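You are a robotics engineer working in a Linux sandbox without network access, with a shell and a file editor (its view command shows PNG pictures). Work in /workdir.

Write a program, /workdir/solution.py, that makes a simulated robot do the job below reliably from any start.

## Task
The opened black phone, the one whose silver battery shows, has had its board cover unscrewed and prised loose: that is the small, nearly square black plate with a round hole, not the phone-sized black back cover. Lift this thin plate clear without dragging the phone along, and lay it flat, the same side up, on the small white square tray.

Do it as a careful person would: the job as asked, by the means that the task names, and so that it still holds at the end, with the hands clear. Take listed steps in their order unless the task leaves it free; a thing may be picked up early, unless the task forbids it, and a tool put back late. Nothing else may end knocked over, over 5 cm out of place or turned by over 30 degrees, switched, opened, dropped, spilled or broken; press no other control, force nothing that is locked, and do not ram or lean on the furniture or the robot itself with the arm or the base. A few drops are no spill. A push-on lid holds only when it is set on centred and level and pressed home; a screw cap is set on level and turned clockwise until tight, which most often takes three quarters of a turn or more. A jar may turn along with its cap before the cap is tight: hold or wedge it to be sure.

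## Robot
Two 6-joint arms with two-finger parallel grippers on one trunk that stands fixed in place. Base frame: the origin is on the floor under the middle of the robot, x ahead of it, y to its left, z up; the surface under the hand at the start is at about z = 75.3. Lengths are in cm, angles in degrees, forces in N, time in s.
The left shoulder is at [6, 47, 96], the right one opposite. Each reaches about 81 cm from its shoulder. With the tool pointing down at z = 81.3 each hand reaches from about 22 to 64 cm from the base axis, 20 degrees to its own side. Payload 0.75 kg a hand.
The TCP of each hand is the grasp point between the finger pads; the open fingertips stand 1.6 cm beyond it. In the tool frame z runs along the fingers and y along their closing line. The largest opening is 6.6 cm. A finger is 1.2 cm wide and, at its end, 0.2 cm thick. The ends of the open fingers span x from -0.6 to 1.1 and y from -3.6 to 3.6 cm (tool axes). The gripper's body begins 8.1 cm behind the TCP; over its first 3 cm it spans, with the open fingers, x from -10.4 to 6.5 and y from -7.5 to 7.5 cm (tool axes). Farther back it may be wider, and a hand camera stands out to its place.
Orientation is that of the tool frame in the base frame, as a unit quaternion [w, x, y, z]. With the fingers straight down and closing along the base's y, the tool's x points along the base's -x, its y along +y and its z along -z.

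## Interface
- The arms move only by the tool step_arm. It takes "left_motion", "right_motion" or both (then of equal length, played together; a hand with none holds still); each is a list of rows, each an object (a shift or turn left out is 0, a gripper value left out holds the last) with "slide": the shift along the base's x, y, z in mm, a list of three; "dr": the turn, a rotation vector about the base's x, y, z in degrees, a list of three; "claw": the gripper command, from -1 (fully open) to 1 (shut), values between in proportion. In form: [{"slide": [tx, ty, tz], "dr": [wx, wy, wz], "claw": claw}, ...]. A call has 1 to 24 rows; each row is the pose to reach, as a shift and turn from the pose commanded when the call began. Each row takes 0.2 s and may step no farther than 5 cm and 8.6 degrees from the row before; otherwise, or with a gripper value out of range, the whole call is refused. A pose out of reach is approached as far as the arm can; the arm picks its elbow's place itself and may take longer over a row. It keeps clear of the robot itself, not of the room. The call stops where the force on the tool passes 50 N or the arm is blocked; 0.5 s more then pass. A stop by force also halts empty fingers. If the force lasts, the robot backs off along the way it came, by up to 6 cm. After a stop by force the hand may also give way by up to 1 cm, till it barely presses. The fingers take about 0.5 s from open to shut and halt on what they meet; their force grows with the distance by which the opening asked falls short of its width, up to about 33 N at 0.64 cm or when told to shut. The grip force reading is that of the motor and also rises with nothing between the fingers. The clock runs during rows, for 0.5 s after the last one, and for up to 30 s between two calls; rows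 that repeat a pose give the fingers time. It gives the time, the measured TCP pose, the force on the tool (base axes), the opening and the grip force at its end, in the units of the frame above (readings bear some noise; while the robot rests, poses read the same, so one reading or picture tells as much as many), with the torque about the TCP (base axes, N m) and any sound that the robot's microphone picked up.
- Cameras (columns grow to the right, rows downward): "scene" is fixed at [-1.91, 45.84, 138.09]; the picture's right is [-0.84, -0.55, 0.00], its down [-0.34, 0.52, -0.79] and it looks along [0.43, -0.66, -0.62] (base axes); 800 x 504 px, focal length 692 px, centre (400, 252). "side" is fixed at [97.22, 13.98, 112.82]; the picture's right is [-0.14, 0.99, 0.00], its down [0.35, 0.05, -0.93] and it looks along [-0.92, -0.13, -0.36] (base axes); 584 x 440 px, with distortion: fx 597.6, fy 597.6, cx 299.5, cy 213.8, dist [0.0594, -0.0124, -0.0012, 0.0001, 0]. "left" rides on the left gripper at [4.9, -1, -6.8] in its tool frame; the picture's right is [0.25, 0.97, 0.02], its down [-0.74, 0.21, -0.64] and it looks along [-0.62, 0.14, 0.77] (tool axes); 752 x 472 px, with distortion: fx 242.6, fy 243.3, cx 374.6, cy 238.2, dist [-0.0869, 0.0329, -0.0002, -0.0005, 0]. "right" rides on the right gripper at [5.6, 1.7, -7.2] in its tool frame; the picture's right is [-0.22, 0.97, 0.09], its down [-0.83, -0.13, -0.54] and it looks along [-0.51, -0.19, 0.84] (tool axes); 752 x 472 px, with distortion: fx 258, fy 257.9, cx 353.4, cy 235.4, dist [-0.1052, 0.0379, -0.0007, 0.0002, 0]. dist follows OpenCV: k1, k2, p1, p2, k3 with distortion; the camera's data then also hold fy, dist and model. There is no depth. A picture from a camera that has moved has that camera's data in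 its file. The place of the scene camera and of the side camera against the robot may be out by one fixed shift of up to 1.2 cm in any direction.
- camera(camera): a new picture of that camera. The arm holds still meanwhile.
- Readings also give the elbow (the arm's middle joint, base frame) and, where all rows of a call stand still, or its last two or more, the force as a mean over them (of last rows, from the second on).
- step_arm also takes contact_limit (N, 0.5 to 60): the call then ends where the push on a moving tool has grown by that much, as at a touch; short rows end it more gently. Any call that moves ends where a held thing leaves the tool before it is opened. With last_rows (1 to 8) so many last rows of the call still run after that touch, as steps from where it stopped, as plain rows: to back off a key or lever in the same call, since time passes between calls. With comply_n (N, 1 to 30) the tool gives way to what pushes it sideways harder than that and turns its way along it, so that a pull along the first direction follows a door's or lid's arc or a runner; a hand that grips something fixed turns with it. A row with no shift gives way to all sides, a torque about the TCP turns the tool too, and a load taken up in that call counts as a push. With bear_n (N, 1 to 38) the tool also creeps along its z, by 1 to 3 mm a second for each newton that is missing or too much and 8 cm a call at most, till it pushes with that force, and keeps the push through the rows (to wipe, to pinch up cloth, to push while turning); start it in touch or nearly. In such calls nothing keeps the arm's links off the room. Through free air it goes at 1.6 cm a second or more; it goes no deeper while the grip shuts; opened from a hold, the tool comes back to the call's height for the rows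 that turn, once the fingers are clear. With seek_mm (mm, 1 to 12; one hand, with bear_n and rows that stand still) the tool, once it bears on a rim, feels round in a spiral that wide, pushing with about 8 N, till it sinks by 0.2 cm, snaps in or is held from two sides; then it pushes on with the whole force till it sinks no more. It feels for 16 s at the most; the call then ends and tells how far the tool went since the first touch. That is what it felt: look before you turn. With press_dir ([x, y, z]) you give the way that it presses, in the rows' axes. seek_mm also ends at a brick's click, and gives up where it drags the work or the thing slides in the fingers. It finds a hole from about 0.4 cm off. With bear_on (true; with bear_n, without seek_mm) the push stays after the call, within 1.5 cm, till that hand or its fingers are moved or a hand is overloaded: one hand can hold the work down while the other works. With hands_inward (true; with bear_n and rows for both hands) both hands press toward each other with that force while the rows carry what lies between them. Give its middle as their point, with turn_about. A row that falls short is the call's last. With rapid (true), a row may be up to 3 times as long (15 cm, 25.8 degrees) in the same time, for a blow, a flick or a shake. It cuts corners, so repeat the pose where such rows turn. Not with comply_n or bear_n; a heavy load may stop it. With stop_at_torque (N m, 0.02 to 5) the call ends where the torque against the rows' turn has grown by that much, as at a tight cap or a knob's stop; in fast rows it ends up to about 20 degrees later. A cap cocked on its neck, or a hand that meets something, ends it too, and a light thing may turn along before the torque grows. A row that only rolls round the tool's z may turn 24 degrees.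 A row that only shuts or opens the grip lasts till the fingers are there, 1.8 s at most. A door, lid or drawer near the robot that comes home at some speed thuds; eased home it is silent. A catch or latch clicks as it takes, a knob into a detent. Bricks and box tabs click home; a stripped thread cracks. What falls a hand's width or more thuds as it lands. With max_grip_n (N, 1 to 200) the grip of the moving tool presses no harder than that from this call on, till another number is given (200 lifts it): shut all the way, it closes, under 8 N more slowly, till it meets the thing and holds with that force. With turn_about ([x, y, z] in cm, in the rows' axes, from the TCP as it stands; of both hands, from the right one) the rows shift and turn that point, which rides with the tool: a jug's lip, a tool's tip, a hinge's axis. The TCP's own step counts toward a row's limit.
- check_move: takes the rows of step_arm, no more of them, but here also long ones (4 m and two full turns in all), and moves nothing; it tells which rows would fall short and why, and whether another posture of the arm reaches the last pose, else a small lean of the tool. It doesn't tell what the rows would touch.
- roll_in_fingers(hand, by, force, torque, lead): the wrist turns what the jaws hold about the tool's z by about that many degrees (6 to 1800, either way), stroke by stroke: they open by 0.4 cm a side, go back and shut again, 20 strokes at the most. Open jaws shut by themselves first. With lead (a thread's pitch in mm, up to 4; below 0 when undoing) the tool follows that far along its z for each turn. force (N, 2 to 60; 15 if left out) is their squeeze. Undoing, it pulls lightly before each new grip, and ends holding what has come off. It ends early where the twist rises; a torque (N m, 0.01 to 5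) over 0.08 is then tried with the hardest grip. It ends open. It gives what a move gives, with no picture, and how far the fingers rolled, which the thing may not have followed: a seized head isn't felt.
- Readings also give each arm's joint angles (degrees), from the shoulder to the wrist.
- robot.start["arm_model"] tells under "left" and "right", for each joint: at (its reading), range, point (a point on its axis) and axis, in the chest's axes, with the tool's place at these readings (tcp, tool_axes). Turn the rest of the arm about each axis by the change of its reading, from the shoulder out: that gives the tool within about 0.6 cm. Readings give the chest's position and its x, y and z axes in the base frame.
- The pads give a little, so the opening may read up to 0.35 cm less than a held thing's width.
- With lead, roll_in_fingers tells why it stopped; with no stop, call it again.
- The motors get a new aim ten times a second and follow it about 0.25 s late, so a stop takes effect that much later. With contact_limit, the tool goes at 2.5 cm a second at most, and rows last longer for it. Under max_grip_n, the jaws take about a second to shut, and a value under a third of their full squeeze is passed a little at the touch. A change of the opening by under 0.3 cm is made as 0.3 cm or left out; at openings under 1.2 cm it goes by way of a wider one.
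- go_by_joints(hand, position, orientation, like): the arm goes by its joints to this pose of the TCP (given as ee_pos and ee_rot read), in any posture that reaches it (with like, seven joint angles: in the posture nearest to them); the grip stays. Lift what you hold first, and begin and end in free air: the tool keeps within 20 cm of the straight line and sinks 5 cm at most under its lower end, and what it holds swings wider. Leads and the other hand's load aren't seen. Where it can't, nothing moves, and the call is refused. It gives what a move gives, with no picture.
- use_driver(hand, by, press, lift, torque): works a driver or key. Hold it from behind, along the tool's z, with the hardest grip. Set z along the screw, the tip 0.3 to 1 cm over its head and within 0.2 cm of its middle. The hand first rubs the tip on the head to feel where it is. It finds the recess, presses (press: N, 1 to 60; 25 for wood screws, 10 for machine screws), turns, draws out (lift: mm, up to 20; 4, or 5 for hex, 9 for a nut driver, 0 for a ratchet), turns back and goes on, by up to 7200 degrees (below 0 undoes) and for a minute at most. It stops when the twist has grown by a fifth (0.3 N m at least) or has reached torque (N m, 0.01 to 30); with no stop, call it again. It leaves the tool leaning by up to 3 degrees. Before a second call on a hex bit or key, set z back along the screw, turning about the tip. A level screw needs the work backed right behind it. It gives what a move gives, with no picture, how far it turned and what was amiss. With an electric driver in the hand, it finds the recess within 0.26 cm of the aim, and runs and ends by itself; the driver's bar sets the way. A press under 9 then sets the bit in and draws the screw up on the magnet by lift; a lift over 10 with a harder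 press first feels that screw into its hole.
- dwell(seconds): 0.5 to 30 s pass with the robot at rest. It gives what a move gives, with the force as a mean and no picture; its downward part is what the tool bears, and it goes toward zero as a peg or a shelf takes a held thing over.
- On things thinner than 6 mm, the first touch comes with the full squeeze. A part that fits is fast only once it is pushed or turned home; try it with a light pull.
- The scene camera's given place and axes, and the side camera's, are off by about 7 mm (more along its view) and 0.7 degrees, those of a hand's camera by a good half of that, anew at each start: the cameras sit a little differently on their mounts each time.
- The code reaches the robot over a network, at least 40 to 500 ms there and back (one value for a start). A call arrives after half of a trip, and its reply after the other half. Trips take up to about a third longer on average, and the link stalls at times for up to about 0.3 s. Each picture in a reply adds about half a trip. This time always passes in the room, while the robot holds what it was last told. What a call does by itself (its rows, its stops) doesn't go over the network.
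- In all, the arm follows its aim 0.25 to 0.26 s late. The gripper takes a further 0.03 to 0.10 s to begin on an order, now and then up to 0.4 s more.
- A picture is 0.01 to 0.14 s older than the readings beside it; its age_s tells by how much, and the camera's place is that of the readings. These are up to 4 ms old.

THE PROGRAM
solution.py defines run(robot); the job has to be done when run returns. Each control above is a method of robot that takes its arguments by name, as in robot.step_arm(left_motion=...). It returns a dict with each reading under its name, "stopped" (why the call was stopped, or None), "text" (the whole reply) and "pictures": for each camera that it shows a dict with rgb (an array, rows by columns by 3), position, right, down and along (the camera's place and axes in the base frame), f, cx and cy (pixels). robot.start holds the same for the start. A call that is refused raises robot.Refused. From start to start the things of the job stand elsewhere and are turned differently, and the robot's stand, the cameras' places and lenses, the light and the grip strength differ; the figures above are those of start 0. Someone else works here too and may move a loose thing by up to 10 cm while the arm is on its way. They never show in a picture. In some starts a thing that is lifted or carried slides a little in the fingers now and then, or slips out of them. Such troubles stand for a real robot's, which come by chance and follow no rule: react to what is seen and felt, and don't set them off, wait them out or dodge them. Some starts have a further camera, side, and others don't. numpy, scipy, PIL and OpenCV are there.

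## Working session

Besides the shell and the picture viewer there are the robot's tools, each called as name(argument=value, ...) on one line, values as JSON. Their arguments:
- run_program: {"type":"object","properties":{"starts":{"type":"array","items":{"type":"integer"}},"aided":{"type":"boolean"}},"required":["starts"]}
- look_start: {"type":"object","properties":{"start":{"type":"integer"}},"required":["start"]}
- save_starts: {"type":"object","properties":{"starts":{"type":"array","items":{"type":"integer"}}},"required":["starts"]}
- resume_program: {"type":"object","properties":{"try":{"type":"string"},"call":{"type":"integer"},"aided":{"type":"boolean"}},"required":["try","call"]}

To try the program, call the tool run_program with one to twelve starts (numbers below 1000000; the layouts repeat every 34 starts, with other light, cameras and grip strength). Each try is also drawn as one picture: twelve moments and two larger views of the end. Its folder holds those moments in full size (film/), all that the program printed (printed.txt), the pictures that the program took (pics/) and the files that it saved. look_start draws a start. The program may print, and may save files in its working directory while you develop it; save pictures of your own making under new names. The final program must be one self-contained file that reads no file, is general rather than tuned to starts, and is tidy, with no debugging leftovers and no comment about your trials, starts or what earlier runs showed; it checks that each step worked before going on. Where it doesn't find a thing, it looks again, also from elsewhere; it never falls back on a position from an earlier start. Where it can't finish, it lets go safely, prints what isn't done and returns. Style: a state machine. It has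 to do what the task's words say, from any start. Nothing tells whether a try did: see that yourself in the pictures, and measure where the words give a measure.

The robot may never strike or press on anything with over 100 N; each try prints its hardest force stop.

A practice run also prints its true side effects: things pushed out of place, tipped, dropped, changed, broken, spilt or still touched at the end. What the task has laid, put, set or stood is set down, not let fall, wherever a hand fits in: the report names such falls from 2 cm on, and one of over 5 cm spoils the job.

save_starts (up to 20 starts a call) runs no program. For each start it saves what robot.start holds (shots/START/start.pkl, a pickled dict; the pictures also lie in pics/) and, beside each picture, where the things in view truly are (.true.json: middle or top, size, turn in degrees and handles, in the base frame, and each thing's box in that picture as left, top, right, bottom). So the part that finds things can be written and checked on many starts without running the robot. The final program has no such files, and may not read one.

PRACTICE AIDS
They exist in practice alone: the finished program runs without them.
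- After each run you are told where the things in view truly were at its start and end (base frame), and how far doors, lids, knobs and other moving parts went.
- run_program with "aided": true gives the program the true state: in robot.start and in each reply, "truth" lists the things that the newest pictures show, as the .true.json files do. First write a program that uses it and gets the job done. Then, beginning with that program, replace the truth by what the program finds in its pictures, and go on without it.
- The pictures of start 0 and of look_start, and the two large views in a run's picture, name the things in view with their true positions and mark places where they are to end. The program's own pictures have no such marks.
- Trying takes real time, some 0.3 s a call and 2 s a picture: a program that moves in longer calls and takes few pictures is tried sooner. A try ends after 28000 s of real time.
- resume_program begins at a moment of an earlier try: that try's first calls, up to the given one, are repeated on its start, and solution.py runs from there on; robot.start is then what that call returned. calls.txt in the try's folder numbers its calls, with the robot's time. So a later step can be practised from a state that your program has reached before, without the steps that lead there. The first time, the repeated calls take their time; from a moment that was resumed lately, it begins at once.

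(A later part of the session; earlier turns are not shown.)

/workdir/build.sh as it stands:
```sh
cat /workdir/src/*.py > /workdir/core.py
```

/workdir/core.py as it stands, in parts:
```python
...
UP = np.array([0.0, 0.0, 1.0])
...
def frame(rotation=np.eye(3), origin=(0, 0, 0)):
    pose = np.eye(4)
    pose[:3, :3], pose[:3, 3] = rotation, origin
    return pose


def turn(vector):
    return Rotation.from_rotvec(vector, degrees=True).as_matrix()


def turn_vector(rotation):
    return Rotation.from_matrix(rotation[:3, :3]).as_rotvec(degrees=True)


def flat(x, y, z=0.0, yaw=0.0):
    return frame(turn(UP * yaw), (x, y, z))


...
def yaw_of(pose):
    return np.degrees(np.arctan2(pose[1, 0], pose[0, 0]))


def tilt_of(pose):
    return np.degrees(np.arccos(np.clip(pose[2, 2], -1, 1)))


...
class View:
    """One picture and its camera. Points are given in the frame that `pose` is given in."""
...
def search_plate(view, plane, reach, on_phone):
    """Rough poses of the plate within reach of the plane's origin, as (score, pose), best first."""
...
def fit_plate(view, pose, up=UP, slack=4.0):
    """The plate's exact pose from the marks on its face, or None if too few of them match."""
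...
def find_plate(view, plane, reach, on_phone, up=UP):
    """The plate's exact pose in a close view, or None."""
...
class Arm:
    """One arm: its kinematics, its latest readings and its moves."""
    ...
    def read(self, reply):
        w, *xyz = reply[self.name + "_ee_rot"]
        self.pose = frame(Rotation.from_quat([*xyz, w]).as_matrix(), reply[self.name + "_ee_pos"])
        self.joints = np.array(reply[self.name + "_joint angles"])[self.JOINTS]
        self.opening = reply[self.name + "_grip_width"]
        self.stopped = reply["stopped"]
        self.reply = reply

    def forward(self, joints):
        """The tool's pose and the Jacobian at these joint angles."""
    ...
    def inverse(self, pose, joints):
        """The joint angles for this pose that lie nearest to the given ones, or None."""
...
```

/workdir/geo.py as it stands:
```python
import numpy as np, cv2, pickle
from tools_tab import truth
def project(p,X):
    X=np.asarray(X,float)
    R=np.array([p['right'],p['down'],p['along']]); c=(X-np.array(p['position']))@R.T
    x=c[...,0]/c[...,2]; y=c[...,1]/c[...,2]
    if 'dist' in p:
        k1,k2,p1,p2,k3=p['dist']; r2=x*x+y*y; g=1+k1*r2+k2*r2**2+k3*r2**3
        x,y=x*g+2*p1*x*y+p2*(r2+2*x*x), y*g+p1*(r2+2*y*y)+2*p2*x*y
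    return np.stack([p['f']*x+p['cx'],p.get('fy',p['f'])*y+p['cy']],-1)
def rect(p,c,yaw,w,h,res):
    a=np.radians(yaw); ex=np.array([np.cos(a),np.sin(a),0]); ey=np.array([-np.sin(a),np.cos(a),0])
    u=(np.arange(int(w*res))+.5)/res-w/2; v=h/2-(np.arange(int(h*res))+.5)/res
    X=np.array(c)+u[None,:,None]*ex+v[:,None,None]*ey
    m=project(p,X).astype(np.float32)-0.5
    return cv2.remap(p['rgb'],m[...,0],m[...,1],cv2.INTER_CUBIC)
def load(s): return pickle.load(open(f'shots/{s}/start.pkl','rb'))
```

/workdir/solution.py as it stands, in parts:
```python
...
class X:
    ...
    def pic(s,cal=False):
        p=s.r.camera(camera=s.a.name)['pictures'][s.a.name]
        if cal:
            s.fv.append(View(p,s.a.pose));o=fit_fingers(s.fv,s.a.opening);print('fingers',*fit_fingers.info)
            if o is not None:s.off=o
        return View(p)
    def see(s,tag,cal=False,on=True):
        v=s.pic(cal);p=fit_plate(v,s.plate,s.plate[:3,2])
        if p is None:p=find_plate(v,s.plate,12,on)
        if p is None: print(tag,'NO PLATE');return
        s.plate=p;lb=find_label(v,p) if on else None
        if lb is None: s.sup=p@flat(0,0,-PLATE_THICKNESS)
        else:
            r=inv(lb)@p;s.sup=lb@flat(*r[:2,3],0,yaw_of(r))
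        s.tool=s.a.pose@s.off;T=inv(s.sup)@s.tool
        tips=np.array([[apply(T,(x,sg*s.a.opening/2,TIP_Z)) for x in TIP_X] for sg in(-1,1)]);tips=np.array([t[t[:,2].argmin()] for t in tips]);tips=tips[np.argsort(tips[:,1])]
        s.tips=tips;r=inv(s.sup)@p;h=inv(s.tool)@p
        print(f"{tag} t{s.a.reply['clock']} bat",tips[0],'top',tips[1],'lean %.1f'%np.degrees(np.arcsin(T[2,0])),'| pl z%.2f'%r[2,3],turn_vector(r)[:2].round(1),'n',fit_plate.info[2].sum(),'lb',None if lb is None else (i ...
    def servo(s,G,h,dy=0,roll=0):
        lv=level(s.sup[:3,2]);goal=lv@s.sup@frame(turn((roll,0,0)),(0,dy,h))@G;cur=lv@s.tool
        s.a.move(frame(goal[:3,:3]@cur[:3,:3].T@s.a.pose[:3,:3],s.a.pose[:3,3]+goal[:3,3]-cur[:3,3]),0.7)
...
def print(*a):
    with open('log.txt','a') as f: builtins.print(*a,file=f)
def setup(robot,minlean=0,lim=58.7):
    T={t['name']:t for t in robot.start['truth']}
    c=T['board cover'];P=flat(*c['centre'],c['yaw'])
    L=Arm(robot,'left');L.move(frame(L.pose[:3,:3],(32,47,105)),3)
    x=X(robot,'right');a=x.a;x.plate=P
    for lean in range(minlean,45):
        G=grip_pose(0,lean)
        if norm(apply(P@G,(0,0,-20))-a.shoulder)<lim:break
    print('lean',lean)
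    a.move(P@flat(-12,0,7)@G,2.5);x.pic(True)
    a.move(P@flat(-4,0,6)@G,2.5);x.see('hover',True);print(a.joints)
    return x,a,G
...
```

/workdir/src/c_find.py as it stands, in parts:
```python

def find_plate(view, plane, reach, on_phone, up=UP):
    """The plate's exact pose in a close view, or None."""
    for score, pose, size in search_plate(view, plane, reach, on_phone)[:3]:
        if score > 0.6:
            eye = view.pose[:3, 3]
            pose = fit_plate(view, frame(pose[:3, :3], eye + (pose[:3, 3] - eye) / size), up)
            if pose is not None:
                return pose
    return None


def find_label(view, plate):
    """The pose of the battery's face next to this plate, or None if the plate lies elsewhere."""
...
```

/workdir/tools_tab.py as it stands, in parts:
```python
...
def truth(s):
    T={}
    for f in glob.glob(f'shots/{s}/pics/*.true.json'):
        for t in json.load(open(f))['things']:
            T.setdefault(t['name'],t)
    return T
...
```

View /workdir/v/r.png

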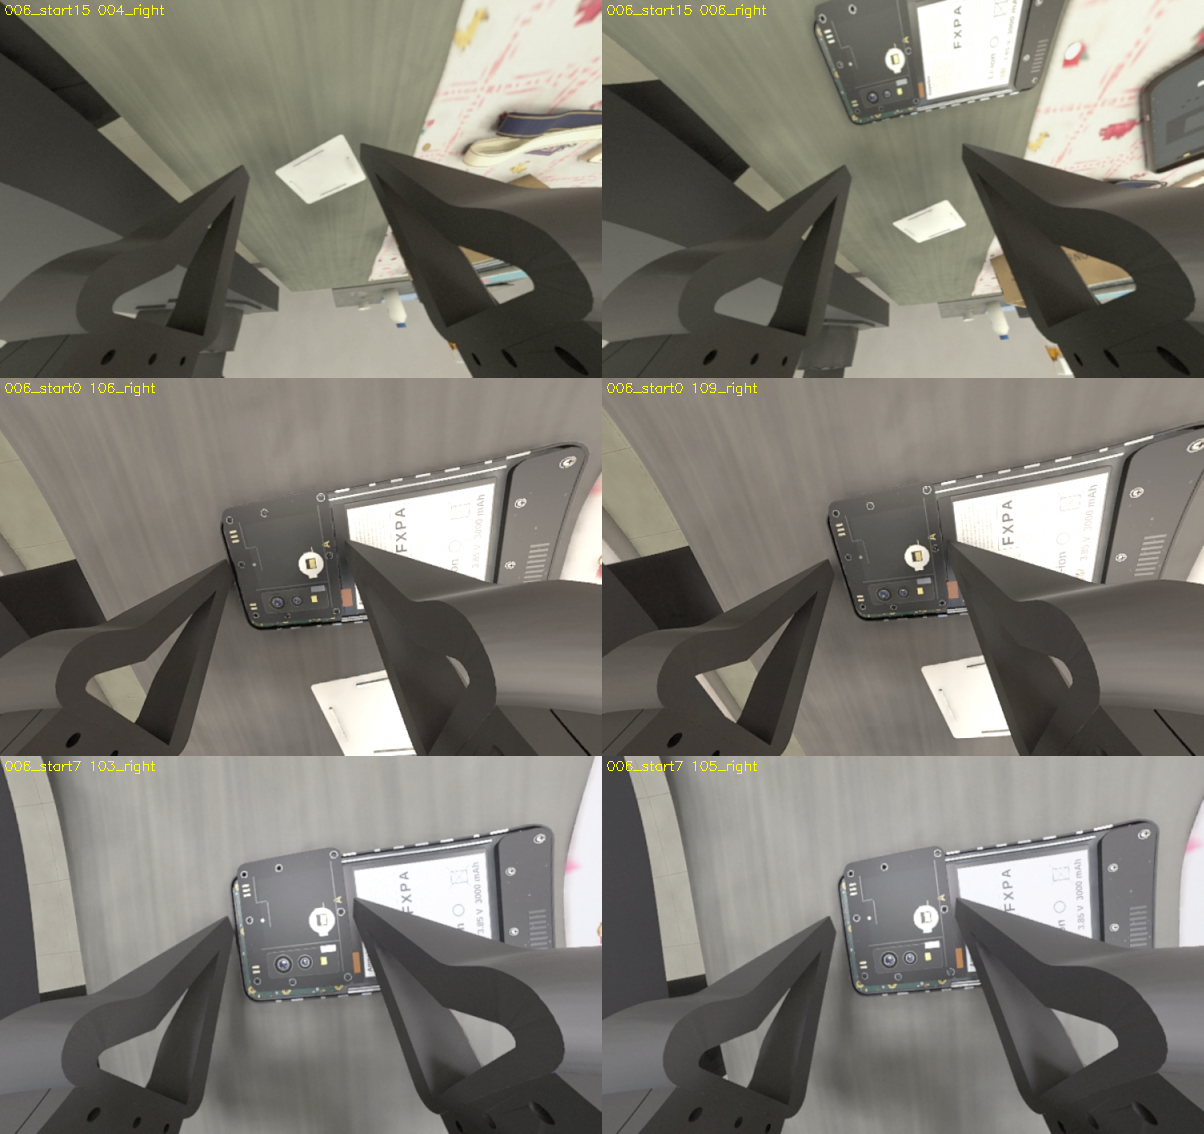

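```bash
cd /workdir && ls runs/006_start0 runs/006_start0/pics | head -30; cat runs/006_start0/pics/106_right.json; echo; cat runs/006_start0/pics/109_right.json; echo; cat runs/006_start7/pics/103_right.json; echo; cat runs/006_start7/pics/105_right.json; cat runs/006_start0/log.txt | cut -c1-170 | tail -32
```

```text
runs/006_start0:
calls.txt
film
film.png
log.txt
pics
printed.txt
solution.py

runs/006_start0/pics:
000_left.json
000_left.png
000_right.json
000_right.png
000_scene.json
000_scene.png
000_side.json
000_side.png
004_right.json
004_right.png
006_right.json
006_right.png
010_right.json
010_right.png
012_right.json
012_right.png
015_right.json
015_right.png
017_right.json
017_right.png
{"position": [40.63, 9.28, 85.67], "right": [0.9651, -0.2088, -0.1581], "down": [-0.1371, -0.9171, 0.3742], "along": [-0.2232, -0.3394, -0.9137], "f": 258.0, "cx": 353.4, "cy": 235.4, "fy": 257.9, "dist": [-0.1052, 0.0379, -0.0007, 0.0002, 0], "model": "radial", "age_s": 0.107}
{"position": [40.3, 8.79, 85.69], "right": [0.9588, -0.2189, -0.1807], "down": [-0.1255, -0.8979, 0.4219], "along": [-0.2547, -0.3819, -0.8885], "f": 258.0, "cx": 353.4, "cy": 235.4, "fy": 257.9, "dist": [-0.1052, 0.0379, -0.0007, 0.0002, 0], "model": "radial", "age_s": 0.109}
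{"position": [33.75, 15.78, 85.73], "right": [0.9953, 0.04, -0.0876], "down": [0.0452, -0.9974, 0.0566], "along": [-0.085, -0.0603, -0.9945], "f": 250.7, "cx": 358.4, "cy": 244.9, "fy": 250.2, "dist": [-0.1084, 0.0338, -0.001, -0.0009, 0], "model": "radial", "age_s": 0.026}
{"position": [33.5, 15.41, 86.22], "right": [0.9932, 0.0359, -0.1106], "down": [0.0464, -0.9945, 0.0941], "along": [-0.1066, -0.0987, -0.9894], "f": 250.7, "cx": 358.4, "cy": 244.9, "fy": 250.2, "dist": [-0.1084, 0.0338, -0.001, -0.0009, 0], "model": "radial", "age_s": 0.027}down t44.1 bat [-5.19 -3.3  -0.52] top [-5.14  2.69 -0.77] lean 14.3 | pl z0.12 [-0.  0.] n 15 lb None F [3. 4. 6.] w 6.0 0.1 
up t46.9 bat [-5.98 -2.71  0.99] top [-5.97  3.29  0.93] lean 12.2 | pl z0.12 [-0.  0.] n 13 lb None F [-0. -0. -9.] w 6.0 0.0 
PHONE 0.15 -3
h t50.4 bat [ 0.55 -3.07  4.65] top [0.52 2.91 4.19] lean 14.9 | pl z0.13 [-0.5 -0.3] n 17 lb [-0.51 -6.2 ] F [-17. -28.   0.] w 6.0 0.0 
h1.2 t53.0 bat [ 0.09 -2.7   1.52] top [0.06 3.29 1.29] lean 12.9 | pl z0.12 [-0.  0.] n 17 lb None F [ -9. -15.   5.] w 6.0 0.0 
h0.7 t55.0 bat [ 0.12 -2.97  1.03] top [0.14 3.02 0.71] lean 12.8 | pl z0.12 [0. 0.] n 17 lb None F [-2. -3.  5.] w 6.0 0.1 
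h0.5 t56.9 bat [-0.05 -2.87  0.38] top [-0.02  3.12  0.05] lean 13.0 | pl z0.12 [-0.  0.] n 17 lb None F [6. 9. 3.] w 6.0 0.1 
down t58.8 bat [-0.05 -2.87  0.36] top [-0.02  3.12  0.01] lean 13.2 | pl z0.12 [-0. -0.] n 17 lb None F [ 7. 10.  2.] w 6.0 0.2 
down t60.7 bat [ 0.04 -2.94  0.35] top [0.07 3.05 0.  ] lean 13.3 | pl z0.12 [ 0. -0.] n 17 lb None F [4. 7. 3.] w 6.0 0.0 
down t62.6 bat [ 0.09 -2.97  0.29] top [ 0.11  3.04 -0.05] lean 13.5 | pl z0.12 [ 0. -0.] n 17 lb None F [2. 2. 6.] w 6.01 0.2 
down t64.5 bat [ 0.09 -2.97  0.29] top [ 0.11  3.03 -0.08] lean 13.4 | pl z0.12 [0. 0.] n 17 lb None F [-4. -7.  9.] w 6.01 0.5 
up t67.1 bat [-0.47 -2.66  0.59] top [-0.32  3.34  0.39] lean 10.9 | pl z0.12 [-0.  0.] n 17 lb None F [-3. -3. -8.] w 6.0 0.0 
PHONE -0.22 -3
h t69.4 bat [ 0.27 -3.21  2.64] top [0.27 2.78 2.31] lean 13.3 | pl z0.12 [-0.  0.] n 14 lb None F [ 6. 10. -6.] w 6.0 0.0 
h1.2 t71.4 bat [ 0.22 -3.29  2.17] top [0.2  2.7  1.84] lean 13.2 | pl z0.12 [0. 0.] n 16 lb None F [ 4.  8. -3.] w 6.0 0.0 
h0.7 t73.6 bat [ 0.05 -3.28  1.26] top [0.04 2.71 0.9 ] lean 13.6 | pl z0.12 [ 0. -0.] n 17 lb None F [12. 20. -2.] w 6.0 0.1 
h0.5 t75.5 bat [-0.05 -3.38  1.35] top [-0.01  2.61  1.01] lean 13.4 | pl z0.12 [-0.  0.] n 17 lb None F [ -9. -14.   0.] w 6.0 0.1 
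down t77.6 bat [-0.   -3.37  0.88] top [0.04 2.62 0.5 ] lean 13.6 | pl z0.12 [-0.  0.] n 17 lb None F [-13. -21.   4.] w 6.0 0.1 
down t79.5 bat [-0.04 -3.4   0.63] top [0.02 2.59 0.26] lean 16.1 | pl z0.16 [-0.2 -2.5] n 17 lb [-11.18  -3.27] F [-15. -23.   5.] w 6.0 0.1 
down t81.4 bat [ 0.12 -3.49  0.57] top [0.17 2.49 0.18] lean 14.1 | pl z0.12 [ 0. -0.] n 16 lb None F [-6. -8.  4.] w 6.0 0.0 
down t83.4 bat [ 0.1  -3.49  0.23] top [0.15 2.51 0.05] lean 13.3 | pl z0.12 [-0.  0.] n 16 lb None F [ -6. -10.   6.] w 6.0 0.2 
up t86.1 bat [-0.23 -3.29  1.52] top [-0.22  2.7   1.16] lean 10.9 | pl z0.12 [-0. -0.] n 17 lb None F [-3. -4. -7.] w 6.0 0.1 
PHONE 0 2
h t88.2 bat [ 0.35 -3.09  3.  ] top [0.37 2.91 3.14] lean 14.1 | pl z0.12 [-0. -0.] n 16 lb None F [-6. -8. -5.] w 6.0 0.0 
h1.2 t90.5 bat [ 0.33 -3.19  2.98] top [0.32 2.81 3.11] lean 14.1 | pl z0.12 [0. 0.] n 16 lb None F [-15. -20.   2.] w 6.0 0.0 
h0.7 t93.0 bat [ 0.22 -3.19  0.99] top [0.22 2.8  1.17] lean 13.6 | pl z0.12 [-0. -0.] n 17 lb None F [5. 7. 5.] w 6.0 0.0 
h0.5 t94.9 bat [-0.02 -3.06  0.44] top [-0.02  2.94  0.63] lean 13.0 | pl z0.12 [ 0. -0.] n 17 lb None F [3. 7. 5.] w 6.0 0.0 
down t96.8 bat [-0.12 -3.    0.02] top [-0.11  2.99  0.23] lean 13.1 | pl z0.12 [0. 0.] n 17 lb None F [-5. -8.  6.] w 6.0 0.1 
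down t98.7 bat [-0.05 -3.04  0.04] top [-0.05  2.93  0.21] lean 13.2 | pl z0.12 [ 0. -0.] n 17 lb None F [-2. -1.  9.] w 5.98 0.0 
down t100.6 bat [-0.08 -3.08  0.08] top [-0.07  2.89  0.22] lean 13.6 | pl z0.12 [-0. -0.] n 15 lb None F [3. 4. 9.] w 5.97 0.0 
down t102.5 bat [-0.08 -3.1   0.01] top [-0.07  2.86  0.17] lean 13.4 | pl z0.12 [0. 0.] n 16 lb None F [-18. -24.  12.] w 5.97 0.1 
up NO PLATE
```

```bash
cd /workdir && cat > off.py <<'E'
import json,numpy as np,cv2,glob
from PIL import Image
def loadpic(f):
    p=json.load(open(f[:-4]+'.json'));p['rgb']=np.array(Image.open(f).convert('RGB'));return p
E
cat > t1.py <<'E'
from core import *
from off import *
import time
np.set_printoptions(precision=2,suppress=True,linewidth=200)
for f in ['runs/006_start0/pics/106_right.png','runs/006_start0/pics/109_right.png','runs/006_start7/pics/103_right.png','runs/006_start7/pics/105_right.png','runs/006_start15/pics/006_right.png']:
    v=View(loadpic(f));pl=flat(*v.pose[:2,3],76)
    for on in (True,False):
        t=time.time();r=search_plate(v,pl,12,on)
        print(f,on,[(round(float(s),2),p[:3,3],round(yaw_of(p)),sz) for s,p,sz in r[:2]],time.time()-t)
    p=find_plate(v,pl,12,False);print(None if p is None else (p[:3,3],tilt_of(p)))
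E
python3 t1.py
```

```text
runs/006_start0/pics/106_right.png True [(0.74, array([38.71,  4.65, 76.  ]), 135, 1.1), (0.73, array([48.04,  3.16, 76.  ]), -140, 0.9)] 0.08080768585205078
runs/006_start0/pics/106_right.png False [(0.85, array([38.4 ,  5.65, 76.  ]), 90, 0.9), (0.56, array([48.13,  3.23, 76.  ]), -135, 0.9)] 0.0553286075592041
(array([38.35,  5.71, 75.98]), np.float64(2.0006734292946695))
runs/006_start0/pics/109_right.png True [(0.78, array([38.18,  4.13, 76.  ]), 130, 1.1), (0.78, array([47.71,  2.05, 76.  ]), -140, 0.9)] 0.08660483360290527
runs/006_start0/pics/109_right.png False [(0.88, array([37.94,  5.03, 76.  ]), 90, 1.0), (0.58, array([47.71,  2.05, 76.  ]), -140, 0.9)] 0.05835390090942383
(array([37.92,  5.03, 75.98]), np.float64(2.1240820317566445))
runs/006_start7/pics/103_right.png True [(0.74, array([43.21, 15.94, 76.  ]), -130, 0.9), (0.69, array([36.87, 13.42, 76.  ]), -170, 1.1)] 0.11971497535705566
runs/006_start7/pics/103_right.png False [(0.83, array([33.14, 16.66, 76.  ]), 100, 0.9), (0.6, array([41.41, 12.87, 76.  ]), 50, 0.9)] 0.07395505905151367
(array([33.2 , 16.69, 75.8 ]), np.float64(4.241141532060934))
runs/006_start7/pics/105_right.png True [(0.76, array([42.96, 15.19, 76.  ]), -130, 0.9), (0.72, array([33.37, 15.11, 76.  ]), 145, 1.1)] 0.1148073673248291
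runs/006_start7/pics/105_right.png False [(0.82, array([32.89, 16.04, 76.  ]), 100, 0.9), (0.6, array([41.37, 12.08, 76.  ]), 45, 0.9)] 0.07761311531066895
(array([32.86, 16.1 , 75.84]), np.float64(4.381769551668339))
runs/006_start15/pics/006_right.png True [(0.81, array([34.45,  1.62, 76.  ]), 115, 1.1), (0.77, array([37.14,  0.5 , 76.  ]), 140, 1.1)] 0.045945167541503906
runs/006_start15/pics/006_right.png False [(0.89, array([34.37,  4.08, 76.  ]), 90, 1.0), (0.51, array([37.14,  0.5 , 76.  ]), 140, 0.9)] 0.030347585678100586
(array([34.37,  4.27, 77.34]), np.float64(3.199855925975676))
```

```bash
cd /workdir && python3 - <<'E'
s=open('src/c_find.py').read()
s=s.replace('''def find_plate(view, plane, reach, on_phone, up=UP):
    """The plate's exact pose in a close view, or None."""
    for score, pose, size in search_plate(view, plane, reach, on_phone)[:3]:
        if score > 0.6:
            eye = view.pose[:3, 3]
            pose = fit_plate(view, frame(pose[:3, :3], eye + (pose[:3, 3] - eye) / size), up)
            if pose is not None:
                return pose
    return None
''','''def find_plate(view, plane, reach, up=UP):
    """The plate's exact pose in a close view, or None."""
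    eye = view.pose[:3, 3]
    for on_phone in (False, True):
        for score, pose, size in search_plate(view, plane, reach, on_phone)[:3]:
            if score > 0.55:
                pose = fit_plate(view, frame(pose[:3, :3], eye + (pose[:3, 3] - eye) / size), up)
                if pose is not None:
                    return pose
    return None
''')
open('src/c_find.py','w').write(s)
s=open('exp_head.txt').read()
s=s.replace('find_plate(v,s.plate,12,on)','find_plate(v,s.plate,12)').replace('lb=find_label(v,p) if on else None','lb=None').replace('flat(-4,0,6)','flat(-1,0,5)')
open('exp_head.txt','w').write(s)
E
sh build.sh; cp exp_head.txt solution.py; cat >> solution.py <<'E'
def run(robot):
    aim={'p':Arm(robot,'right').pose}
    orig=robot.step_arm
    class R:
        start=robot.start
        camera=staticmethod(robot.camera)
        @staticmethod
        def step_arm(**k):
            r=orig(**k)
            if 'right_motion' in k:
                row=k['right_motion'][-1];p=aim['p']
                aim['p']=frame(turn(row['dr'])@p[:3,:3],p[:3,3]+np.array(row['slide'])/10)
            if r['stopped']: print('STOP',r['text'])
            return r
    x,a,G=setup(R)
    x.servo(G,4);x.see('h');x.servo(G,3.5);x.see('h')
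    q=a.inverse(aim['p'],a.joints);data=[]
    def go(qs,tag):
        nonlocal q
        o=a.forward(q)[0];rows=[]
        for qq in qs:
            p=a.forward(qq)[0]
            rows.append({"slide": (10 * (p[:3, 3] - o[:3, 3])).tolist(),"dr": turn_vector(p @ inv(o)).tolist()})
        a.read(R.step_arm(right_motion=rows));q=qs[-1]
        v=x.pic();p=fit_plate(v,x.plate,x.plate[:3,2])
        if p is None:p=find_plate(v,x.plate,12)
        if p is not None:x.plate=p
        data.append(dict(tag=tag,q=q,j=a.joints,pose=a.pose,cam=v.pose,plate=p,F=a.reply['right_contact_force'],T=a.reply['right_ft_torque'],text=a.reply['text']))
    for i in range(4): go([q,q],'zero')
    def step(j,d,n):
        for i in range(n):
            qq=q+np.eye(6)[j]*d;go([qq,qq,qq],f'j{j} {d}')
    step(1,-.7,7);step(1,.7,7)
    for j in (0,2,3,4,5):
        step(j,.25,4);step(j,-.25,4)
    pickle.dump((data,{k:v for k,v in robot.start.items() if k!='pictures'}),open('data.pkl','wb'))
E
```

```text
(no output)
```

run_program(starts=[0], aided=true)

```text
start 0: the program ran to its end; ended at 129 s after 125 calls; force stops 0; side effects: none; picture: runs/007_start0/film.png
truly, at the start (base frame, cm): board cover middle [38.5, 6.4, 76.1], turned 88.0 degrees; battery tray middle [42.5, -6.8, 75.4], turned 11.0 degrees; open phone middle [42.8, 5.7, 75.6], turned 88.0 degrees; phone battery middle [44.0, 5.7, 75.9], turned 88.0 degrees; speaker cover middle [49.3, 5.4, 75.9], turned 88.0 degrees; wrist strap middle [63.1, -15.9, 76.2], its own corners [[70.3, -17.5, 76.1], [70.4, -15.5, 76.1], [70.4, -15.5, 75.9], [70.3, -17.5, 75.9]], 54% lying open; wrist strap middle [64.3, -13.8, 76.0], its own corners [[70.4, -16.8, 75.6], [71.1, -14.7, 75.6], [71.0, -14.7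, 75.5], [70.4, -16.8, 75.5]], 61% lying open; key tag middle [65.0, -16.7, 75.5], turned to -0.3 degrees (shut -85.0, open 85.0); screw dish middle [56.1, 7.5, 76.1], turned 110.0 degrees; phone middle [54.4, -39.2, 79.3], turned 165.0 degrees; phone middle [55.4, -39.2, 79.4], turned 165.0 degrees; phone middle [56.3, -38.8, 79.3], turned 162.0 degrees; phone middle [57.3, -38.9, 79.4], turned 156.0 degrees; phone frame middle [58.2, -38.5, 79.4], turned 156.0 degrees; phone middle [59.2, -38.0, 79.0], turned 162.0 degrees; back cover middle [66.8, -4.1, 75.8], turned -143.0 degrees
truly, at the end (base frame, cm): board cover middle [38.5, 6.4, 76.1], turned 88.0 degrees; battery tray middle [42.5, -6.8, 75.4], turned 11.0 degrees; open phone middle [42.8, 5.7, 75.6], turned 88.0 degrees; phone battery middle [44.0, 5.7, 75.9], turned 88.0 degrees; speaker cover middle [49.3, 5.4, 75.9], turned 88.0 degrees; speaker cover screw middle [50.0, 8.2, 75.9], turned 88.0 degrees; board cover screw middle [55.3, 6.7, 76.0], turned 110.0 degrees; board cover screw middle [55.6, 6.0, 76.0], turned 110.0 degrees; board cover screw middle [55.8, 7.8, 76.0], turned 110.0 degrees; board cover screw middle [56.1, 7.0, 76.0], turned 110.0 degrees; screw dish middle [56.1, 7.5, 76.1], turned 110.0 degrees; board cover screw middle [56.4, 6.1, 76.0], turned 110.0 degrees; board cover screw middle [56.8, 7.3, 76.0], turned 110.0 degrees; bottle cap middle [52.4, 55.4, 88.9], turned 96.0 degrees; back cover middle [66.8, -4.1, 75.8], turned -143.0 degrees; distilled water bottle middle [52.4, 55.4, 82.3], turned 96.0 degrees
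truly, parts that move: key tag turns from -85 (shut) to 85 (open) degrees: -0.3 at the start, -0.3 to -0.3 on the way, -0.3 at the end; swabs drawer slides from 0 (shut) to 90 (open) mm: -0 at the start, -0 to -0 on the way, -0 at the end; batteries drawer slides from 0 (shut) to 90 (open) mm: 0 at the start, 0 to 0 on the way, 0 at the end; cameras drawer slides from 0 (shut) to 90 (open) mm: 0 at the start, 0 to 0 on the way, 0 at the end; chain link turns from -85 (shut) to 85 (open) degrees: 0 at the start, 0 to 0 on the way, 0 at the end; swivel cap turns from 0 (shut) to 360 (open) degrees: 0 at the start, 0 to 0 on the way, 0 at the end
```

```bash
cd /workdir && cat > t2.py <<'E'
from core import *
import pickle,sys
np.set_printoptions(precision=2,suppress=True,linewidth=220,floatmode='fixed',sign=' ')
D,S=pickle.load(open(f'runs/{sys.argv[1]}/data.pkl','rb'))
class R: start=S
a=Arm(R,'right')
def ik(pose,q):
    for _ in range(6):
        r,J=a.forward(q);q=q+np.degrees(np.linalg.solve(J,np.r_[pose[:3,3]-r[:3,3],np.radians(turn_vector(pose@inv(r)))]))
    return q
C=np.mean([inv(d['pose'])@d['cam'] for d in D],0)
print(D[0]['text'],D[0]['j'])
q0=D[0]['q'];P0=D[0]['plate']
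for d in D:
    pose=frame((d['cam']@inv(C))[:3,:3],d['pose'][:3,3]);qr=ik(pose,d['j'])
    J=a.forward(d['j'])[1];tau=J.T@np.r_[np.array(d['F'])/100,d['T']]
    e=inv(P0)@d['plate']
    print(f"{d['tag']:8}",'cmd',d['q']-q0,'read',qr-q0,'tau',tau,'pl',e[:3,3],turn_vector(e))
print(D[0]['j']-q0)
E
python3 t2.py 007_start0
```

```text
clock: 16.9
left_ee_pos: [32.47, 46.9, 105.19]
left_ee_rot: [-0.007, 0.0, 1.0, -0.001]
left_contact_force: [13.4, -1.4, 4.6]
left_mean force: [13.61, -0.9, 3.4]
left_ft_torque: [0.08, -0.42, 0.04]
left_grip_width: 6.6
left_grip_force: 0.0
left_joint angles: [0.1, -17.3, 0.0, 109.7, 0.1, 88.4, 0.1]
left_elbow: [2.81, 47.0, 126.39]
right_ee_pos: [38.91, 5.68, 81.0]
right_ee_rot: [-0.049, 0.718, 0.691, 0.066]
right_contact_force: [-15.1, -25.3, 0.9]
right_mean force: [-15.26, -25.01, 1.07]
right_ft_torque: [0.27, -0.06, -0.02]
right_grip_width: 6.6
right_grip_force: 0.0
right_joint angles: [56.8, 62.2, 0.0, 35.4, 4.0, 73.6, 148.1]
right_elbow: [22.11, -22.49, 104.68]
right joints allow a turn about the tool's z of: [20.0, -320.0]
chest position: [0.01, 0.02, 95.99]
chest axes: [[1.0, 0.0, 0.0], [0.0, 1.0, 0.0], [0.0, 0.0, 1.0]] [  56.80   62.20   35.40    4.00   73.60  148.10]
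zero     cmd [ 0.00  0.00  0.00  0.00  0.00  0.00] read [ 0.25  0.96 -2.14 -1.57  2.50  1.04] tau [-0.38  3.58  6.41 -0.17  5.52  0.02] pl [ 0.00  0.00  0.00] [-0.00  0.00 -0.00]
zero     cmd [ 0.00  0.00  0.00  0.00  0.00  0.00] read [ 0.25  0.96 -2.14 -1.57  2.50  1.04] tau [ 0.26  3.38  6.28  0.01  5.47 -0.01] pl [-0.00  0.00 -0.00] [-0.04 -0.02  0.01]
zero     cmd [ 0.00  0.00  0.00  0.00  0.00  0.00] read [ 0.25  0.96 -2.14 -1.57  2.50  1.04] tau [-0.03  3.63  6.45 -0.06  5.55 -0.00] pl [-0.00 -0.00 -0.00] [ 0.00 -0.05  0.01]
zero     cmd [ 0.00  0.00  0.00  0.00  0.00  0.00] read [ 0.25  0.96 -2.13 -1.56  2.49  1.04] tau [-0.14  3.44  6.34 -0.10  5.53  0.01] pl [-0.00 -0.00  0.00] [-0.05 -0.05  0.02]
j1 -0.7  cmd [ 0.00 -0.70  0.00  0.00  0.00  0.00] read [ 0.26  1.01 -2.33 -1.41  2.67  1.09] tau [ 0.36  3.47  5.04 -0.16  4.00 -0.06] pl [ 0.01  0.01  0.01] [ 0.09  0.01 -0.01]
j1 -0.7  cmd [ 0.00 -1.40  0.00  0.00  0.00  0.00] read [ 0.28  0.94 -2.97 -1.38  3.15  0.90] tau [-0.25  1.19  0.92 -0.22  0.45 -0.05] pl [ 0.01  0.03  0.01] [-0.02  0.51 -0.03]
j1 -0.7  cmd [ 0.00 -2.10  0.00  0.00  0.00  0.00] read [ 0.28  1.01 -3.15 -1.41  3.31  0.92] tau [-0.33  5.03  4.82 -0.22  2.76 -0.05] pl [ 0.02  0.02  0.00] [ 0.21  0.12 -0.07]
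j1 -0.7  cmd [ 0.00 -2.80  0.00  0.00  0.00  0.00] read [ 0.27  0.83 -2.93 -1.39  2.97  0.90] tau [-0.90 -1.11 -4.88 -0.12 -5.16 -0.03] pl [-0.04  0.02  0.01] [ 0.15 -0.15 -0.05]
j1 -0.7  cmd [ 0.00 -3.50  0.00  0.00  0.00  0.00] read [ 0.26  0.53 -3.18 -1.38  3.29  0.91] tau [ 0.04  5.01  2.85  0.02  0.40  0.00] pl [-0.00  0.02 -0.01] [-0.14  0.14 -0.02]
j1 -0.7  cmd [ 0.00 -4.20  0.00  0.00  0.00  0.00] read [ 0.30 -0.28 -3.07 -1.59  3.12  1.09] tau [-0.39  2.88  0.39 -0.06 -1.31  0.00] pl [-0.08  0.04 -0.03] [-0.06  0.45 -0.04]
j1 -0.7  cmd [ 0.00 -4.90  0.00  0.00  0.00  0.00] read [ 0.29 -1.34 -3.02 -1.53  2.92  1.13] tau [-0.53 -0.24 -3.73 -0.23 -4.39 -0.03] pl [-0.15  0.04 -0.01] [ 0.20  0.24 -0.11]
j1 0.7   cmd [ 0.00 -4.20  0.00  0.00  0.00  0.00] read [ 0.29 -1.44 -2.85 -1.58  2.67  1.17] tau [-1.01 -3.43 -6.02 -0.12 -5.17 -0.03] pl [-0.14  0.04  0.03] [-0.33 -0.07 -0.06]
j1 0.7   cmd [ 0.00 -3.50  0.00  0.00  0.00  0.00] read [ 0.31 -1.22 -3.47 -1.53  3.24  0.96] tau [ 0.05  3.81  5.96 -0.05  4.93  0.01] pl [-0.12  0.02  0.05] [-0.50 -0.02 -0.01]
j1 0.7   cmd [ 0.00 -2.80  0.00  0.00  0.00  0.00] read [ 0.31 -1.26 -3.40 -1.55  3.11  0.96] tau [ 0.06 -2.40 -2.16  0.08 -1.19 -0.02] pl [-0.15  0.03  0.04] [ 0.03  0.16 -0.19]
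j1 0.7   cmd [ 0.00 -2.10  0.00  0.00  0.00  0.00] read [ 0.27 -1.38 -2.25 -1.44  2.36  0.92] tau [-0.51 -3.42 -3.16 -0.19 -1.65 -0.03] pl [-0.14  0.05  0.02] [-0.34  0.46  0.12]
j1 0.7   cmd [ 0.00 -1.40  0.00  0.00  0.00  0.00] read [ 0.30 -0.81 -2.07 -1.45  2.37  0.98] tau [-0.21 -3.69 -3.03  0.08 -1.33  0.04] pl [-0.11  0.05  0.04] [-0.13  0.10 -0.06]
j1 0.7   cmd [ 0.00 -0.70  0.00  0.00  0.00  0.00] read [ 0.28  0.22 -2.19 -1.45  2.38  1.03] tau [-0.11  3.41  5.77 -0.17  4.83 -0.03] pl [-0.01  0.03  0.02] [-0.03  0.37 -0.00]
j1 0.7   cmd [ 0.00  0.00  0.00  0.00  0.00  0.00] read [ 0.29  1.22 -2.78 -1.48  3.02  1.13] tau [-0.24  3.21  5.60 -0.17  4.83 -0.03] pl [ 0.05  0.00  0.01] [ 0.51  0.50 -0.09]
j0 0.25  cmd [ 0.25  0.00  0.00  0.00  0.00  0.00] read [ 0.42  1.22 -2.61 -1.47  2.89  1.11] tau [-0.33  1.05  3.07 -0.20  3.11  0.03] pl [ 0.00  0.02  0.00] [-0.28  0.50  0.02]
j0 0.25  cmd [ 0.50  0.00  0.00  0.00  0.00  0.00] read [ 0.76  1.32 -2.79 -1.47  2.98  1.14] tau [-0.07  3.78  6.26 -0.21  5.33  0.00] pl [ 0.02 -0.00  0.03] [ 0.09  0.26  0.01]
j0 0.25  cmd [ 0.75  0.00  0.00  0.00  0.00  0.00] read [ 0.97  1.23 -2.65 -1.47  2.94  1.05] tau [ 0.41  2.30  4.68 -0.01  4.27 -0.00] pl [ 0.02 -0.00  0.01] [-0.08  0.24  0.04]
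j0 0.25  cmd [ 1.00  0.00  0.00  0.00  0.00  0.00] read [ 1.24  1.46 -3.11 -1.47  3.14  1.10] tau [-0.16  4.37  7.38 -0.26  6.26 -0.01] pl [ 0.00 -0.00  0.01] [ 0.25  0.34 -0.10]
j0 -0.25 cmd [ 0.75  0.00  0.00  0.00  0.00  0.00] read [ 1.24  1.46 -3.11 -1.47  3.14  1.08] tau [ 0.32  2.43  5.03 -0.01  4.61  0.01] pl [ 0.00 -0.01  0.01] [ 0.30  0.29 -0.10]
j0 -0.25 cmd [ 0.50  0.00  0.00  0.00  0.00  0.00] read [ 1.04  1.33 -2.85 -1.47  3.02  0.85] tau [ 0.63  0.81  2.49  0.05  2.52 -0.01] pl [ 0.01 -0.00  0.03] [ 0.16  0.26 -0.08]
j0 -0.25 cmd [ 0.25  0.00  0.00  0.00  0.00  0.00] read [ 0.82  1.50 -3.18 -1.48  3.17  0.98] tau [ 0.66  4.12  7.24 -0.01  6.27 -0.01] pl [ 0.03  0.01  0.02] [-0.23  0.34 -0.04]
j0 -0.25 cmd [ 0.00  0.00  0.00  0.00  0.00  0.00] read [ 0.56  1.37 -2.92 -1.47  3.02  0.97] tau [ 0.10  0.01  1.49 -0.04  1.82 -0.02] pl [ 0.01  0.01  0.02] [-0.04  0.23  0.02]
j2 0.25  cmd [ 0.00  0.00  0.25  0.00  0.00  0.00] read [ 0.57  1.39 -2.60 -1.49  2.79  0.98] tau [ 0.34 -3.58 -3.89  0.20 -2.44 -0.04] pl [ 0.02  0.02  0.01] [ 0.31  0.35 -0.03]
j2 0.25  cmd [ 0.00  0.00  0.50  0.00  0.00  0.00] read [ 0.57  1.27 -1.69 -1.49  2.15  0.96] tau [ 0.42  0.84  1.89  0.08  1.62  0.04] pl [ 0.01  0.01  0.01] [-0.09  0.15  0.04]
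j2 0.25  cmd [ 0.00  0.00  0.75  0.00  0.00  0.00] read [ 0.43  1.27 -1.66 -1.35  2.60  0.82] tau [ 0.85  2.52  4.74  0.02  4.06 -0.01] pl [ 0.06  0.02  0.01] [ 0.14  0.28 -0.03]
j2 0.25  cmd [ 0.00  0.00  1.00  0.00  0.00  0.00] read [ 0.44  1.18 -1.49 -1.35  2.50  0.82] tau [-0.14 -3.44 -3.66 -0.04 -2.21 -0.02] pl [ 0.04  0.03  0.00] [ 0.15  0.32 -0.06]
j2 -0.25 cmd [ 0.00  0.00  0.75  0.00  0.00  0.00] read [ 0.43  1.24 -1.61 -1.35  2.56  0.82] tau [ 0.47  1.31  3.01 -0.09  2.77 -0.02] pl [ 0.06  0.02  0.00] [ 0.17  0.32 -0.06]
j2 -0.25 cmd [ 0.00  0.00  0.50  0.00  0.00  0.00] read [ 0.44  1.19 -1.71 -1.40  2.66  0.80] tau [ 0.12 -0.84  0.18  0.15  0.87 -0.00] pl [ 0.00  0.04 -0.01] [ 0.17  0.38 -0.01]
j2 -0.25 cmd [ 0.00  0.00  0.25  0.00  0.00  0.00] read [ 0.44  1.29 -1.90 -1.41  2.75  0.81] tau [ 0.87  3.84  5.95  0.23  4.86  0.02] pl [ 0.01  0.03 -0.00] [ 0.05  0.31 -0.00]
j2 -0.25 cmd [ 0.00  0.00  0.00  0.00  0.00  0.00] read [ 0.46  1.28 -2.52 -1.21  2.98  0.75] tau [ 0.64 -0.66  0.34  0.11  0.97  0.02] pl [ 0.01  0.02  0.01] [ 0.38  0.07 -0.08]
j3 0.25  cmd [ 0.00  0.00  0.00  0.25  0.00  0.00] read [ 0.45  1.34 -2.64 -1.21  3.04  0.75] tau [-0.13  2.87  5.31 -0.32  4.80 -0.05] pl [ 0.02  0.01  0.01] [ 0.42  0.06 -0.07]
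j3 0.25  cmd [ 0.00  0.00  0.00  0.50  0.00  0.00] read [ 0.43  1.44 -2.80 -0.93  3.08  1.03] tau [ 0.06  2.98  5.56 -0.27  4.95 -0.07] pl [ 0.03  0.02  0.00] [-0.06  0.27 -0.01]
j3 0.25  cmd [ 0.00  0.00  0.00  0.75  0.00  0.00] read [ 0.43  1.44 -2.80 -0.93  3.08  1.03] tau [ 0.64  3.54  5.91 -0.11  5.05 -0.07] pl [ 0.03  0.02  0.00] [-0.08  0.27 -0.01]
j3 0.25  cmd [ 0.00  0.00  0.00  1.00  0.00  0.00] read [ 0.43  1.46 -2.86 -0.60  3.13  1.07] tau [ 0.71  4.53  7.16 -0.11  5.95 -0.02] pl [ 0.05 -0.00  0.03] [ 0.11  0.19 -0.01]
j3 -0.25 cmd [ 0.00  0.00  0.00  0.75  0.00  0.00] read [ 0.43  1.38 -2.69 -0.65  2.97  1.05] tau [ 0.02 -0.46  0.25  0.17  0.75  0.05] pl [ 0.03  0.01  0.02] [-0.01  0.37  0.02]
j3 -0.25 cmd [ 0.00  0.00  0.00  0.50  0.00  0.00] read [ 0.43  1.38 -2.69 -0.65  2.97  1.05] tau [-0.08 -0.74  0.14  0.15  0.78  0.05] pl [ 0.03  0.01  0.02] [-0.03  0.36  0.03]
j3 -0.25 cmd [ 0.00  0.00  0.00  0.25  0.00  0.00] read [ 0.42  1.35 -2.65 -1.17  2.82  1.01] tau [ 0.30 -0.54  0.73  0.18  1.28 -0.01] pl [ 0.02  0.02 -0.02] [ 0.40  0.37 -0.03]
j3 -0.25 cmd [ 0.00  0.00  0.00  0.00  0.00  0.00] read [ 0.42  1.35 -2.65 -1.17  2.82  1.01] tau [ 0.46 -0.59  0.25  0.24  0.73  0.05] pl [ 0.02  0.02 -0.02] [ 0.43  0.39 -0.03]
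j4 0.25  cmd [ 0.00  0.00  0.00  0.00  0.25  0.00] read [ 0.41  1.21 -1.72 -1.16  2.32  0.99] tau [-0.03 -3.00 -4.13  0.19 -3.04  0.02] pl [ 0.03  0.02  0.01] [ 0.28  0.34  0.03]
j4 0.25  cmd [ 0.00  0.00  0.00  0.00  0.50  0.00] read [ 0.43  1.31 -1.87 -1.16  2.73  1.02] tau [ 0.28  3.38  4.69 -0.12  3.52 -0.03] pl [ 0.06  0.02  0.01] [ 0.42  0.06 -0.09]
j4 0.25  cmd [ 0.00  0.00  0.00  0.00  0.75  0.00] read [ 0.42  1.29 -1.96 -1.21  3.25  0.99] tau [ 0.44 -0.33  0.79  0.18  1.22  0.00] pl [ 0.04  0.04 -0.00] [ 0.08  0.30  0.01]
j4 0.25  cmd [ 0.00  0.00  0.00  0.00  1.00  0.00] read [ 0.42  1.28 -1.92 -1.25  3.24  0.99] tau [ 0.52 -0.33 -0.08  0.24  0.20 -0.01] pl [ 0.04  0.05  0.00] [-0.27  0.41  0.09]
j4 -0.25 cmd [ 0.00  0.00  0.00  0.00  0.75  0.00] read [ 0.42  1.28 -1.92 -1.25  3.24  0.99] tau [-0.16 -1.05 -0.72  0.11 -0.18  0.03] pl [ 0.04  0.05  0.00] [-0.26  0.42  0.09]
j4 -0.25 cmd [ 0.00  0.00  0.00  0.00  0.50  0.00] read [ 0.42  1.33 -2.42 -1.30  3.53  1.01] tau [-0.34 -0.61  0.11  0.01  0.60 -0.01] pl [ 0.04  0.03  0.01] [-0.12  0.18 -0.03]
j4 -0.25 cmd [ 0.00  0.00  0.00  0.00  0.25  0.00] read [ 0.41  1.57 -3.29 -1.36  3.66  1.01] tau [ 0.32 -1.55 -0.66  0.24  0.27  0.04] pl [ 0.02  0.00  0.01] [ 0.15  0.01 -0.05]
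j4 -0.25 cmd [ 0.00  0.00  0.00  0.00  0.00  0.00] read [ 0.42  1.47 -3.08 -1.41  3.16  1.00] tau [ 0.16 -2.49 -2.22  0.20 -1.10  0.02] pl [-0.00  0.02  0.01] [-0.09  0.18  0.02]
j5 0.25  cmd [ 0.00  0.00  0.00  0.00  0.00  0.25] read [ 0.42  1.47 -3.08 -1.41  3.16  1.00] tau [ 0.07 -3.09 -2.46  0.23 -1.02  0.04] pl [-0.00  0.02  0.01] [ 0.06  0.11  0.00]
j5 0.25  cmd [ 0.00  0.00  0.00  0.00  0.00  0.50] read [ 0.41  1.54 -3.20 -1.40  3.22  1.30] tau [ 0.26  1.08  2.70  0.04  2.68  0.00] pl [ 0.02  0.02  0.01] [-0.09  0.21  0.03]
j5 0.25  cmd [ 0.00  0.00  0.00  0.00  0.00  0.75] read [ 0.41  1.52 -3.17 -1.40  3.19  1.62] tau [ 0.41  1.67  3.80  0.03  3.65 -0.01] pl [ 0.04  0.02  0.00] [-0.13  0.11 -0.04]
j5 0.25  cmd [ 0.00  0.00  0.00  0.00  0.00  1.00] read [ 0.41  1.52 -3.17 -1.40  3.19  1.62] tau [-0.27  1.92  3.95 -0.15  3.67 -0.01] pl [ 0.04  0.02  0.00] [-0.11  0.09 -0.05]
j5 -0.25 cmd [ 0.00  0.00  0.00  0.00  0.00  0.75] read [ 0.41  1.52 -3.17 -1.40  3.19  1.62] tau [ 0.87  2.30  4.09  0.22  3.62 -0.03] pl [ 0.04  0.02  0.00] [-0.10  0.10 -0.05]
j5 -0.25 cmd [ 0.00  0.00  0.00  0.00  0.00  0.50] read [ 0.41  1.52 -3.16 -1.40  3.18  1.62] tau [ 1.00  2.04  3.98  0.20  3.66 -0.02] pl [ 0.04  0.02  0.00] [-0.08  0.08 -0.04]
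j5 -0.25 cmd [ 0.00  0.00  0.00  0.00  0.00  0.25] read [ 0.41  1.59 -3.30 -1.41  3.26  1.63] tau [ 0.20  3.55  5.72 -0.14  4.81 -0.02] pl [ 0.04  0.02  0.00] [-0.08  0.08 -0.06]
j5 -0.25 cmd [ 0.00  0.00  0.00  0.00  0.00  0.00] read [ 0.42  1.59 -3.30 -1.42  3.30  1.21] tau [ 0.89  4.81  7.24  0.02  5.89  0.01] pl [ 0.03  0.00  0.02] [ 0.13  0.14 -0.07]
[ 0.29  0.92 -2.14 -1.57  2.42  1.02]
```

```bash
cd /workdir && cat tools_tab.py | head -20; python3 - <<'E'
from tools_tab import truth
import collections,numpy as np
c=collections.defaultdict(list)
for s in range(34):
    T=truth(s)
    for k,t in (T.items() if isinstance(T,dict) else [(t['name'],t) for t in T]):
        c[k].append((s,t))
for k,v in c.items():
    t=v[0][1];print(k,len(v),{a:b for a,b in t.items() if a in('size','centre','top')})
E
```

```text
import json,glob,pickle,os,numpy as np
def truth(s):
    T={}
    for f in glob.glob(f'shots/{s}/pics/*.true.json'):
        for t in json.load(open(f))['things']:
            T.setdefault(t['name'],t)
    return T
if __name__=='__main__':
  for s in sorted(int(x) for x in os.listdir('shots')):
    T=truth(s); d=pickle.load(open(f'shots/{s}/start.pkl','rb'))
    o=f'{s:3d} '
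    for n in ['board cover','open phone','battery tray']:
        t=T.get(n)
        o+= f"{t['centre']} {t['size']} y{t['yaw']:.0f} t{t['tilt']} {t['foot_top_z']} | " if t else 'None | '
    print(o, 'side' in d['pictures'])
board cover 34 {'centre': [38.5, 6.4, 76.1], 'size': [6.7, 5.3, 0.2]}
battery tray 34 {'centre': [42.5, -6.8, 75.4], 'size': [7.8, 8.9, 0.3]}
open phone 32 {'centre': [42.8, 5.7, 75.6], 'size': [7.2, 15.2, 0.7]}
phone battery 32 {'centre': [44.0, 5.7, 75.9], 'size': [5.8, 7.8, 0.4]}
speaker cover 31 {'centre': [49.3, 5.4, 75.9], 'size': [6.5, 1.8, 0.1]}
wrist strap 25 {'centre': [63.1, -15.9, 76.2]}
key tag 10 {'centre': [65.0, -16.7, 75.5]}
screw dish 25 {'centre': [56.1, 7.5, 76.1], 'size': [5.6, 5.5, 1.3]}
phone 33 {'centre': [54.4, -39.2, 79.3], 'size': [7.3, 15.0, 1.0]}
phone frame 31 {'centre': [58.2, -38.5, 79.4], 'size': [7.6, 15.5, 0.9]}
back cover 9 {'centre': [66.8, -4.1, 75.8], 'size': [7.6, 15.7, 0.8]}
orange screwdriver 3 {'centre': [53.4, 37.6, 75.9], 'size': [11.6, 1.3, 1.2]}
long brush 7 {'centre': [59.3, 34.3, 75.9], 'size': [25.8, 1.3, 1.1]}
blue star screwdriver 3 {'centre': [59.1, 42.4, 75.9], 'size': [10.8, 1.2, 1.2]}
blue cross screwdriver 3 {'centre': [57.4, 47.1, 75.9], 'size': [10.8, 1.2, 1.2]}
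phone screen 10 {'centre': [63.8, -33.7, 78.5], 'size': [7.2, 14.6, 0.3]}
swivel cap 6 {'centre': [68.6, 24.6, 74.9]}
bottle cap 3 {'centre': [60.6, 45.7, 89.5], 'size': [3.4, 3.4, 1.3]}
distilled water bottle 4 {'centre': [60.6, 45.7, 82.8], 'size': [7.4, 7.4, 14.0]}
glitter phone 3 {'centre': [65.3, -42.5, 83.9], 'size': [7.0, 15.4, 0.9]}
tool pot 1 {'centre': [21.2, -112.2, 79.9], 'size': [6.3, 6.1, 7.9]}
cardboard box 1 {'centre': [45.2, -104.4, 80.2], 'size': [23.3, 27.3, 8.5]}
black screwdriver 1 {'centre': [69.9, 16.8, 75.6], 'size': [12.9, 1.4, 1.4]}
```

```bash
cd /workdir && cat > t3.py <<'E'
from geo import *
ims=[]
for s in range(34):
    S=load(s);T=truth(s);p=S['pictures']['scene'];t=T['battery tray'];c=np.array(t['centre'])
    im=rect(p,c,-90,50,50,4).copy()
    cv2.circle(im,(100,100),56,(255,0,0),1);cv2.putText(im,str(s),(3,14),0,.5,(255,255,0),2);ims.append(im)
ims.append(0*ims[0])
cv2.imwrite('v/r.png',np.vstack([np.hstack(ims[i:i+7]) for i in range(0,35,7)])[...,::-1])
E
python3 t3.py
```

```text
(no output)
```

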